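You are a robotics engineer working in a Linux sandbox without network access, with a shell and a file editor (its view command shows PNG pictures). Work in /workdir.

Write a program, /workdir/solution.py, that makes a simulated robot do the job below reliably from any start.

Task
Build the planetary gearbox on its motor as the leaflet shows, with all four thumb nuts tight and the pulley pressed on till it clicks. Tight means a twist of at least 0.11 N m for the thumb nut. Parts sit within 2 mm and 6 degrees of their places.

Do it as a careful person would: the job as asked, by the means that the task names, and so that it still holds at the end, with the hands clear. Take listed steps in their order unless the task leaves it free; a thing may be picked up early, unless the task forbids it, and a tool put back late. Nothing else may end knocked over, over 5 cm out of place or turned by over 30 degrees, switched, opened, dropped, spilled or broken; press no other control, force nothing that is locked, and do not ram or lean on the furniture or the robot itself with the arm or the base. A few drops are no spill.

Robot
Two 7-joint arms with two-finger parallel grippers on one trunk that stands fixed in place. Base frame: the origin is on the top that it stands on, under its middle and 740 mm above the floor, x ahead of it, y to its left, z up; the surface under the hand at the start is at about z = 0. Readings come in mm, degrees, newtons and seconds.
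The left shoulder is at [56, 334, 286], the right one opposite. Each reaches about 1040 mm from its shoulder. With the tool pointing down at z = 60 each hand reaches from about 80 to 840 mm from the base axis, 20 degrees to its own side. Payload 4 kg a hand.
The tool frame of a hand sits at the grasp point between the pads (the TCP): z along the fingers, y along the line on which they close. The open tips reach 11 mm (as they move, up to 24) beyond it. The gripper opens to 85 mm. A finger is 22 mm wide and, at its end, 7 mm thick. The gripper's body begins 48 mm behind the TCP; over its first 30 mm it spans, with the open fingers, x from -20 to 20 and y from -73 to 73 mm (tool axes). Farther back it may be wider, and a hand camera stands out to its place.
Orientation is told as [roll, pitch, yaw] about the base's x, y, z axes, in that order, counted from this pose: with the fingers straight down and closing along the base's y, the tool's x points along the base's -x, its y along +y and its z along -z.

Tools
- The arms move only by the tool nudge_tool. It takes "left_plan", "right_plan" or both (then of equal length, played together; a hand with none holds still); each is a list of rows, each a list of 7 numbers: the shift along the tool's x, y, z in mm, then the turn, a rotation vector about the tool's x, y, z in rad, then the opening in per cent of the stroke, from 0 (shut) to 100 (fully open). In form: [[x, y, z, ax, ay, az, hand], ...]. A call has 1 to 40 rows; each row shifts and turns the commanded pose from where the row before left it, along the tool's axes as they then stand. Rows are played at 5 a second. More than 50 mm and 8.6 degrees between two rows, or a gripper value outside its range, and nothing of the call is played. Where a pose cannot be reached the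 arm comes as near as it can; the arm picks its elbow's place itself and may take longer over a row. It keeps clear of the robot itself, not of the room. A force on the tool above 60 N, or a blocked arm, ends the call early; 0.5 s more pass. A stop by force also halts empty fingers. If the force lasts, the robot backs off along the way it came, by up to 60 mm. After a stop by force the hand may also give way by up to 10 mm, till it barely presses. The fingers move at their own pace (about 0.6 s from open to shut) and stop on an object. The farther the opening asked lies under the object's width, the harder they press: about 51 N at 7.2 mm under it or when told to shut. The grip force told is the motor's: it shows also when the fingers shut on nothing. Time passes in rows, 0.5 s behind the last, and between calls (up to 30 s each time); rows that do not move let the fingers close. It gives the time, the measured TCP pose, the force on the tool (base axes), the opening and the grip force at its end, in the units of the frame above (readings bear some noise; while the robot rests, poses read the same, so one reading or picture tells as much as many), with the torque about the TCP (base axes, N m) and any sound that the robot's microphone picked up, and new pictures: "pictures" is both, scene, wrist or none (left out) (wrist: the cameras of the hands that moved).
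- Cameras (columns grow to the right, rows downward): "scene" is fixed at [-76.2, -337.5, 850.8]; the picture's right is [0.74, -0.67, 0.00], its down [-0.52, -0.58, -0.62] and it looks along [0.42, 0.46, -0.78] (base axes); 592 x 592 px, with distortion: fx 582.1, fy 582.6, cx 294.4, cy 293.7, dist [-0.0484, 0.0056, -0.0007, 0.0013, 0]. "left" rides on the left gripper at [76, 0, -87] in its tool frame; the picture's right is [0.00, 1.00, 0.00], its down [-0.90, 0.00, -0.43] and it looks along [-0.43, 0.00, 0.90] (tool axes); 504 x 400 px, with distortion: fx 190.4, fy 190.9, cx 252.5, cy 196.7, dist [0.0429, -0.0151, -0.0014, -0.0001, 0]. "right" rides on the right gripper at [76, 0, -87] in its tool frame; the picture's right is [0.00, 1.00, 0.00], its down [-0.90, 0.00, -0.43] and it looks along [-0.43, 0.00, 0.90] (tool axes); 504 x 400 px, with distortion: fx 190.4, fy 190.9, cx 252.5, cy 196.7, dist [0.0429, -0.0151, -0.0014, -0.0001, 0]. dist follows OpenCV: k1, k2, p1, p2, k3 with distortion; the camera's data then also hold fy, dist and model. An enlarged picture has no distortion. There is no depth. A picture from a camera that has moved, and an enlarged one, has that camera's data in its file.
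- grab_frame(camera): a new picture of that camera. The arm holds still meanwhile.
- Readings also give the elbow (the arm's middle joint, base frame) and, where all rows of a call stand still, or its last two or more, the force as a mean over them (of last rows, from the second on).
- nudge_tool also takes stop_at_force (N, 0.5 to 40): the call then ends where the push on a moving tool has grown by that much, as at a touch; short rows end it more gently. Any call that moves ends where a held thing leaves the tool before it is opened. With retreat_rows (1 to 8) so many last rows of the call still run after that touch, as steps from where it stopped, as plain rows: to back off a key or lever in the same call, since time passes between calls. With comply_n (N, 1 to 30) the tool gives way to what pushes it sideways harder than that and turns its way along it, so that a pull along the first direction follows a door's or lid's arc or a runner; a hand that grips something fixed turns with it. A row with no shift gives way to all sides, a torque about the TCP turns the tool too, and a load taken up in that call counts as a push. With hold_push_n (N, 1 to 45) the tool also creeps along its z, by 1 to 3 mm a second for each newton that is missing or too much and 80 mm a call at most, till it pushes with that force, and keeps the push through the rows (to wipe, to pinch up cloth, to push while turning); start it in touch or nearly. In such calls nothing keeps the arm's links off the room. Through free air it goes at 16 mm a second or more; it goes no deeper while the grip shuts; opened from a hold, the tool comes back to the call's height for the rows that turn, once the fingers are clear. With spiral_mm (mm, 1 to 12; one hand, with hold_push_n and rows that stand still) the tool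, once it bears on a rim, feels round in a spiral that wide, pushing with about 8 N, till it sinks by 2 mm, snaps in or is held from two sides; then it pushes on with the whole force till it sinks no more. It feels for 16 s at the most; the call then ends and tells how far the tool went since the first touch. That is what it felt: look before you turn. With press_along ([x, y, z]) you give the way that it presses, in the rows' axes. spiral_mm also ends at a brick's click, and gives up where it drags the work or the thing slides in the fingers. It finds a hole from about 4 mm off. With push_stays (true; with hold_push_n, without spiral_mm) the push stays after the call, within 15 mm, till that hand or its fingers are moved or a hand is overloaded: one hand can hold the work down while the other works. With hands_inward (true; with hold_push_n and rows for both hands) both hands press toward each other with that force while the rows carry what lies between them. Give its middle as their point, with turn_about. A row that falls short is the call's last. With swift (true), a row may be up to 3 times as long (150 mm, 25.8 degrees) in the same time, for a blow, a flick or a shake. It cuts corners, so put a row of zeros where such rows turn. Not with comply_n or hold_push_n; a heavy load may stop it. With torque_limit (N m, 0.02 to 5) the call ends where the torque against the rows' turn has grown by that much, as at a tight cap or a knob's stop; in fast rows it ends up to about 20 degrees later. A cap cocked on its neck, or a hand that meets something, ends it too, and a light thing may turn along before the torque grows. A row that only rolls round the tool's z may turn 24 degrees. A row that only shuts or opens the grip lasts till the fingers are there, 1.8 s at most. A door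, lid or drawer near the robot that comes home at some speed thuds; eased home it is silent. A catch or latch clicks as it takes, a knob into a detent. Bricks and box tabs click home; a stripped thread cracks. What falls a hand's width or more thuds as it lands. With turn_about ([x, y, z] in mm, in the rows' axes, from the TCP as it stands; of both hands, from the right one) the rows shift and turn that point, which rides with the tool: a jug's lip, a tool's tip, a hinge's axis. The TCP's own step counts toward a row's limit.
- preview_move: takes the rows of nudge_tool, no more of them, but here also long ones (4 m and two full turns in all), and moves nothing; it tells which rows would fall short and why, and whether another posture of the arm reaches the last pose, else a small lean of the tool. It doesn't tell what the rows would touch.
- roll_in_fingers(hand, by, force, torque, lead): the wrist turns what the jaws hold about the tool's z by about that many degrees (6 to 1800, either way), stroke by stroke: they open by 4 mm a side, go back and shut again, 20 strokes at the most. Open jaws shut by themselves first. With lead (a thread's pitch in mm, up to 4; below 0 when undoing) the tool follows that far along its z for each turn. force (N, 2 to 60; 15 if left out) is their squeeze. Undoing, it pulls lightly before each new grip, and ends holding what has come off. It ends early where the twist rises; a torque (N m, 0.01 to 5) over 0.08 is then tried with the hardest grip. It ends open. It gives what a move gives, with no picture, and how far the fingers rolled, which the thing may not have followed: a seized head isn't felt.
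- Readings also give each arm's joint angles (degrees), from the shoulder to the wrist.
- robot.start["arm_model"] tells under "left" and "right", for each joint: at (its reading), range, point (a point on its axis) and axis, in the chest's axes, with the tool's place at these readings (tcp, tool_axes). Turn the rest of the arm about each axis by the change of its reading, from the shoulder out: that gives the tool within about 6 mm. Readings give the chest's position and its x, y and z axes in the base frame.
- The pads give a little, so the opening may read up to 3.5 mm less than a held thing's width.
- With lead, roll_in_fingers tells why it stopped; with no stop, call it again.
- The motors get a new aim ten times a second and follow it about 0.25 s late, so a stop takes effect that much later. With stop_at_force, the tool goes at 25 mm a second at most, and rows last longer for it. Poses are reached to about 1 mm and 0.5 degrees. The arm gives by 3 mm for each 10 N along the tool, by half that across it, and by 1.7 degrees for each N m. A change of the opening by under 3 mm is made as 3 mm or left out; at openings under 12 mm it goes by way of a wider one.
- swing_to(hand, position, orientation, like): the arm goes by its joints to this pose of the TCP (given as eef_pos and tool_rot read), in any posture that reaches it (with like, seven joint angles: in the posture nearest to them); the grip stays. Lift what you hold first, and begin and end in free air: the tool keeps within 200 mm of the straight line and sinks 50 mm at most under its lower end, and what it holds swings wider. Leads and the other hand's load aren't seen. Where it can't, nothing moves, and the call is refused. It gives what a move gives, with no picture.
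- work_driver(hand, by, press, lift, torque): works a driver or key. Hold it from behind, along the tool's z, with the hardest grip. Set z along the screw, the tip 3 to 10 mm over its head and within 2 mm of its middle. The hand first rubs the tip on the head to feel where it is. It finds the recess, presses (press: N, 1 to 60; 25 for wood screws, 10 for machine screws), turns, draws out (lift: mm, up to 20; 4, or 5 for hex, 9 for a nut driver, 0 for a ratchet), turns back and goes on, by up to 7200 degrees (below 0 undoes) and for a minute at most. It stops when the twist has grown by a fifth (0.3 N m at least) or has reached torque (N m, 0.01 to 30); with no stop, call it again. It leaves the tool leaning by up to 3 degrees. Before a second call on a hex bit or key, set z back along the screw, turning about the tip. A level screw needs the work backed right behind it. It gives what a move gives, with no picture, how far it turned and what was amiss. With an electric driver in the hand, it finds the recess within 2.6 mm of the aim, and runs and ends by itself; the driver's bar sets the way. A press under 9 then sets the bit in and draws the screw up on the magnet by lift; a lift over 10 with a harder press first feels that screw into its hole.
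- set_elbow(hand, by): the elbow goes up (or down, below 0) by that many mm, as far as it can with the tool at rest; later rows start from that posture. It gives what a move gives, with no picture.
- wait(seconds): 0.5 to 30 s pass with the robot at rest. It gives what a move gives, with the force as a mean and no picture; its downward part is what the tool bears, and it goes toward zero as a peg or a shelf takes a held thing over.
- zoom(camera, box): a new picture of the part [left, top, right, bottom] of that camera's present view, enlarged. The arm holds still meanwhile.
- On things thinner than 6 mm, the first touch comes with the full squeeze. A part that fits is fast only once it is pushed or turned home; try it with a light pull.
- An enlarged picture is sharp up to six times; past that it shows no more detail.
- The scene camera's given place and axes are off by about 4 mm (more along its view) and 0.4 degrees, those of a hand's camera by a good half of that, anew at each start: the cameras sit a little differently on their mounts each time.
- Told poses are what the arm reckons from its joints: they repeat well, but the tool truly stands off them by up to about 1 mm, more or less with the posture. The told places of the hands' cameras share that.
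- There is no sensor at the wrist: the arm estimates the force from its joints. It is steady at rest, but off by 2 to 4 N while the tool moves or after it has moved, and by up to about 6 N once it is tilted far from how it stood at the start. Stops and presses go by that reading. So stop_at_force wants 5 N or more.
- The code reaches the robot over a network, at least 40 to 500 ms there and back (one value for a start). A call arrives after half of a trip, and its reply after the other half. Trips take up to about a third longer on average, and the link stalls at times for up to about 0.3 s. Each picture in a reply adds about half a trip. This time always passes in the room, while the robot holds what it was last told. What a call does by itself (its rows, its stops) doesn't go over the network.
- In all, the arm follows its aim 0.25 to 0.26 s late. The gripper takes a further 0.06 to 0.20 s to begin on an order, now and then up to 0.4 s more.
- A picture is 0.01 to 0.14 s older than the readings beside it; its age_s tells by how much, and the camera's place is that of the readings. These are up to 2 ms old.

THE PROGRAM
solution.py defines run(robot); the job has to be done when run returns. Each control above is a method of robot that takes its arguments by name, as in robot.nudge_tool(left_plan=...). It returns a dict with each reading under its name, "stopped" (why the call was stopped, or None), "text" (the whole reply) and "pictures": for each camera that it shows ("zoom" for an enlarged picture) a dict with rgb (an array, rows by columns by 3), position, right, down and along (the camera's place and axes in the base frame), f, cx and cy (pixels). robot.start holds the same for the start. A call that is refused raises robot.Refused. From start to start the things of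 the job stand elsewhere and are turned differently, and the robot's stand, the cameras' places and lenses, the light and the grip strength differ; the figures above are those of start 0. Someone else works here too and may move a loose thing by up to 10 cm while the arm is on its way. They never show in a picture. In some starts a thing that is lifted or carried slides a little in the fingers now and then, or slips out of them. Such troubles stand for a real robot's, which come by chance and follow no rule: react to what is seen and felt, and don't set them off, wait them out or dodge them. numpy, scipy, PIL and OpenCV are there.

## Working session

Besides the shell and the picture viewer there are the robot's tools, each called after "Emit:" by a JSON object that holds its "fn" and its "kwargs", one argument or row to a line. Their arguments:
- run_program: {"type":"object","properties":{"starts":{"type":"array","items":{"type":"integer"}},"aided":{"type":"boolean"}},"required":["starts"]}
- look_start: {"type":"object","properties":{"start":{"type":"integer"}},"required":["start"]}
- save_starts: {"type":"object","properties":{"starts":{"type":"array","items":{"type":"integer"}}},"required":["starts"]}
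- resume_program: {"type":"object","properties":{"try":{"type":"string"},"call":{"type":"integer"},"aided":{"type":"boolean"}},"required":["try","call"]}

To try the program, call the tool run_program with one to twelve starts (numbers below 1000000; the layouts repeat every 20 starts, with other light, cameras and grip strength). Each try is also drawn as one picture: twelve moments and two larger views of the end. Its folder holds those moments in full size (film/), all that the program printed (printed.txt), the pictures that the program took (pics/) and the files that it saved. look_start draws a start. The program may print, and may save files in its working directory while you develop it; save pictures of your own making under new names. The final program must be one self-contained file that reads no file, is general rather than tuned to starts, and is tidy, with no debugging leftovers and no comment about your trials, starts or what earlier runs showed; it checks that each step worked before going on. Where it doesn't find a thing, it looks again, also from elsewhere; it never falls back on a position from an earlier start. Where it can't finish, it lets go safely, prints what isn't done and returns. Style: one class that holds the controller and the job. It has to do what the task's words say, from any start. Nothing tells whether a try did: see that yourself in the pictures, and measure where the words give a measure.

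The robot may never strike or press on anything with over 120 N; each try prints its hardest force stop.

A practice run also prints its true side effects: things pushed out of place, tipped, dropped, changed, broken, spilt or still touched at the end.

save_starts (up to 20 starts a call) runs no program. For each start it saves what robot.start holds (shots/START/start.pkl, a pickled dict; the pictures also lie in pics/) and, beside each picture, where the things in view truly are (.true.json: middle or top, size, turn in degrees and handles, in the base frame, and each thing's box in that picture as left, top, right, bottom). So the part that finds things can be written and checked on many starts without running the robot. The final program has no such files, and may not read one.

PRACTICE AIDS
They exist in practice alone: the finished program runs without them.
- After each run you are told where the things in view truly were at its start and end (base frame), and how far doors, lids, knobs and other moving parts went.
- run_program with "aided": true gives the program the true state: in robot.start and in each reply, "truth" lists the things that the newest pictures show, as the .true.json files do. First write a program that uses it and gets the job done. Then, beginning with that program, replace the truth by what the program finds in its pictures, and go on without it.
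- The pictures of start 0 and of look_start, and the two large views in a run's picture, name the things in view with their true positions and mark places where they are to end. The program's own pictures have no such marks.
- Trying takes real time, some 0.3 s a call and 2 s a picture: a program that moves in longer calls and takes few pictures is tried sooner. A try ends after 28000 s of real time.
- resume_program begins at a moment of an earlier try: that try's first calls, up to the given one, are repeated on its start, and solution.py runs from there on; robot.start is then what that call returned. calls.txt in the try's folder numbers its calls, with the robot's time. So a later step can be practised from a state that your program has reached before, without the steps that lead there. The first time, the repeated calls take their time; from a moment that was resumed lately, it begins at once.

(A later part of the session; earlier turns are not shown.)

View /workdir/dev/m046_gears2.png

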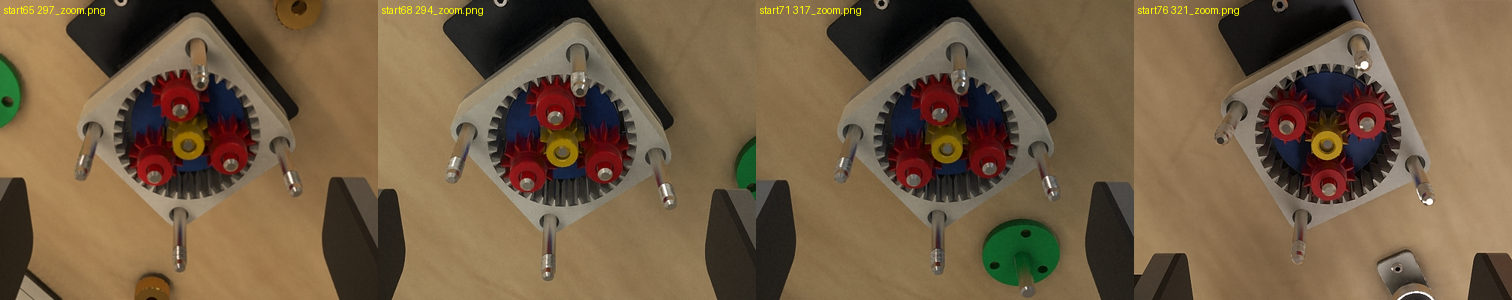

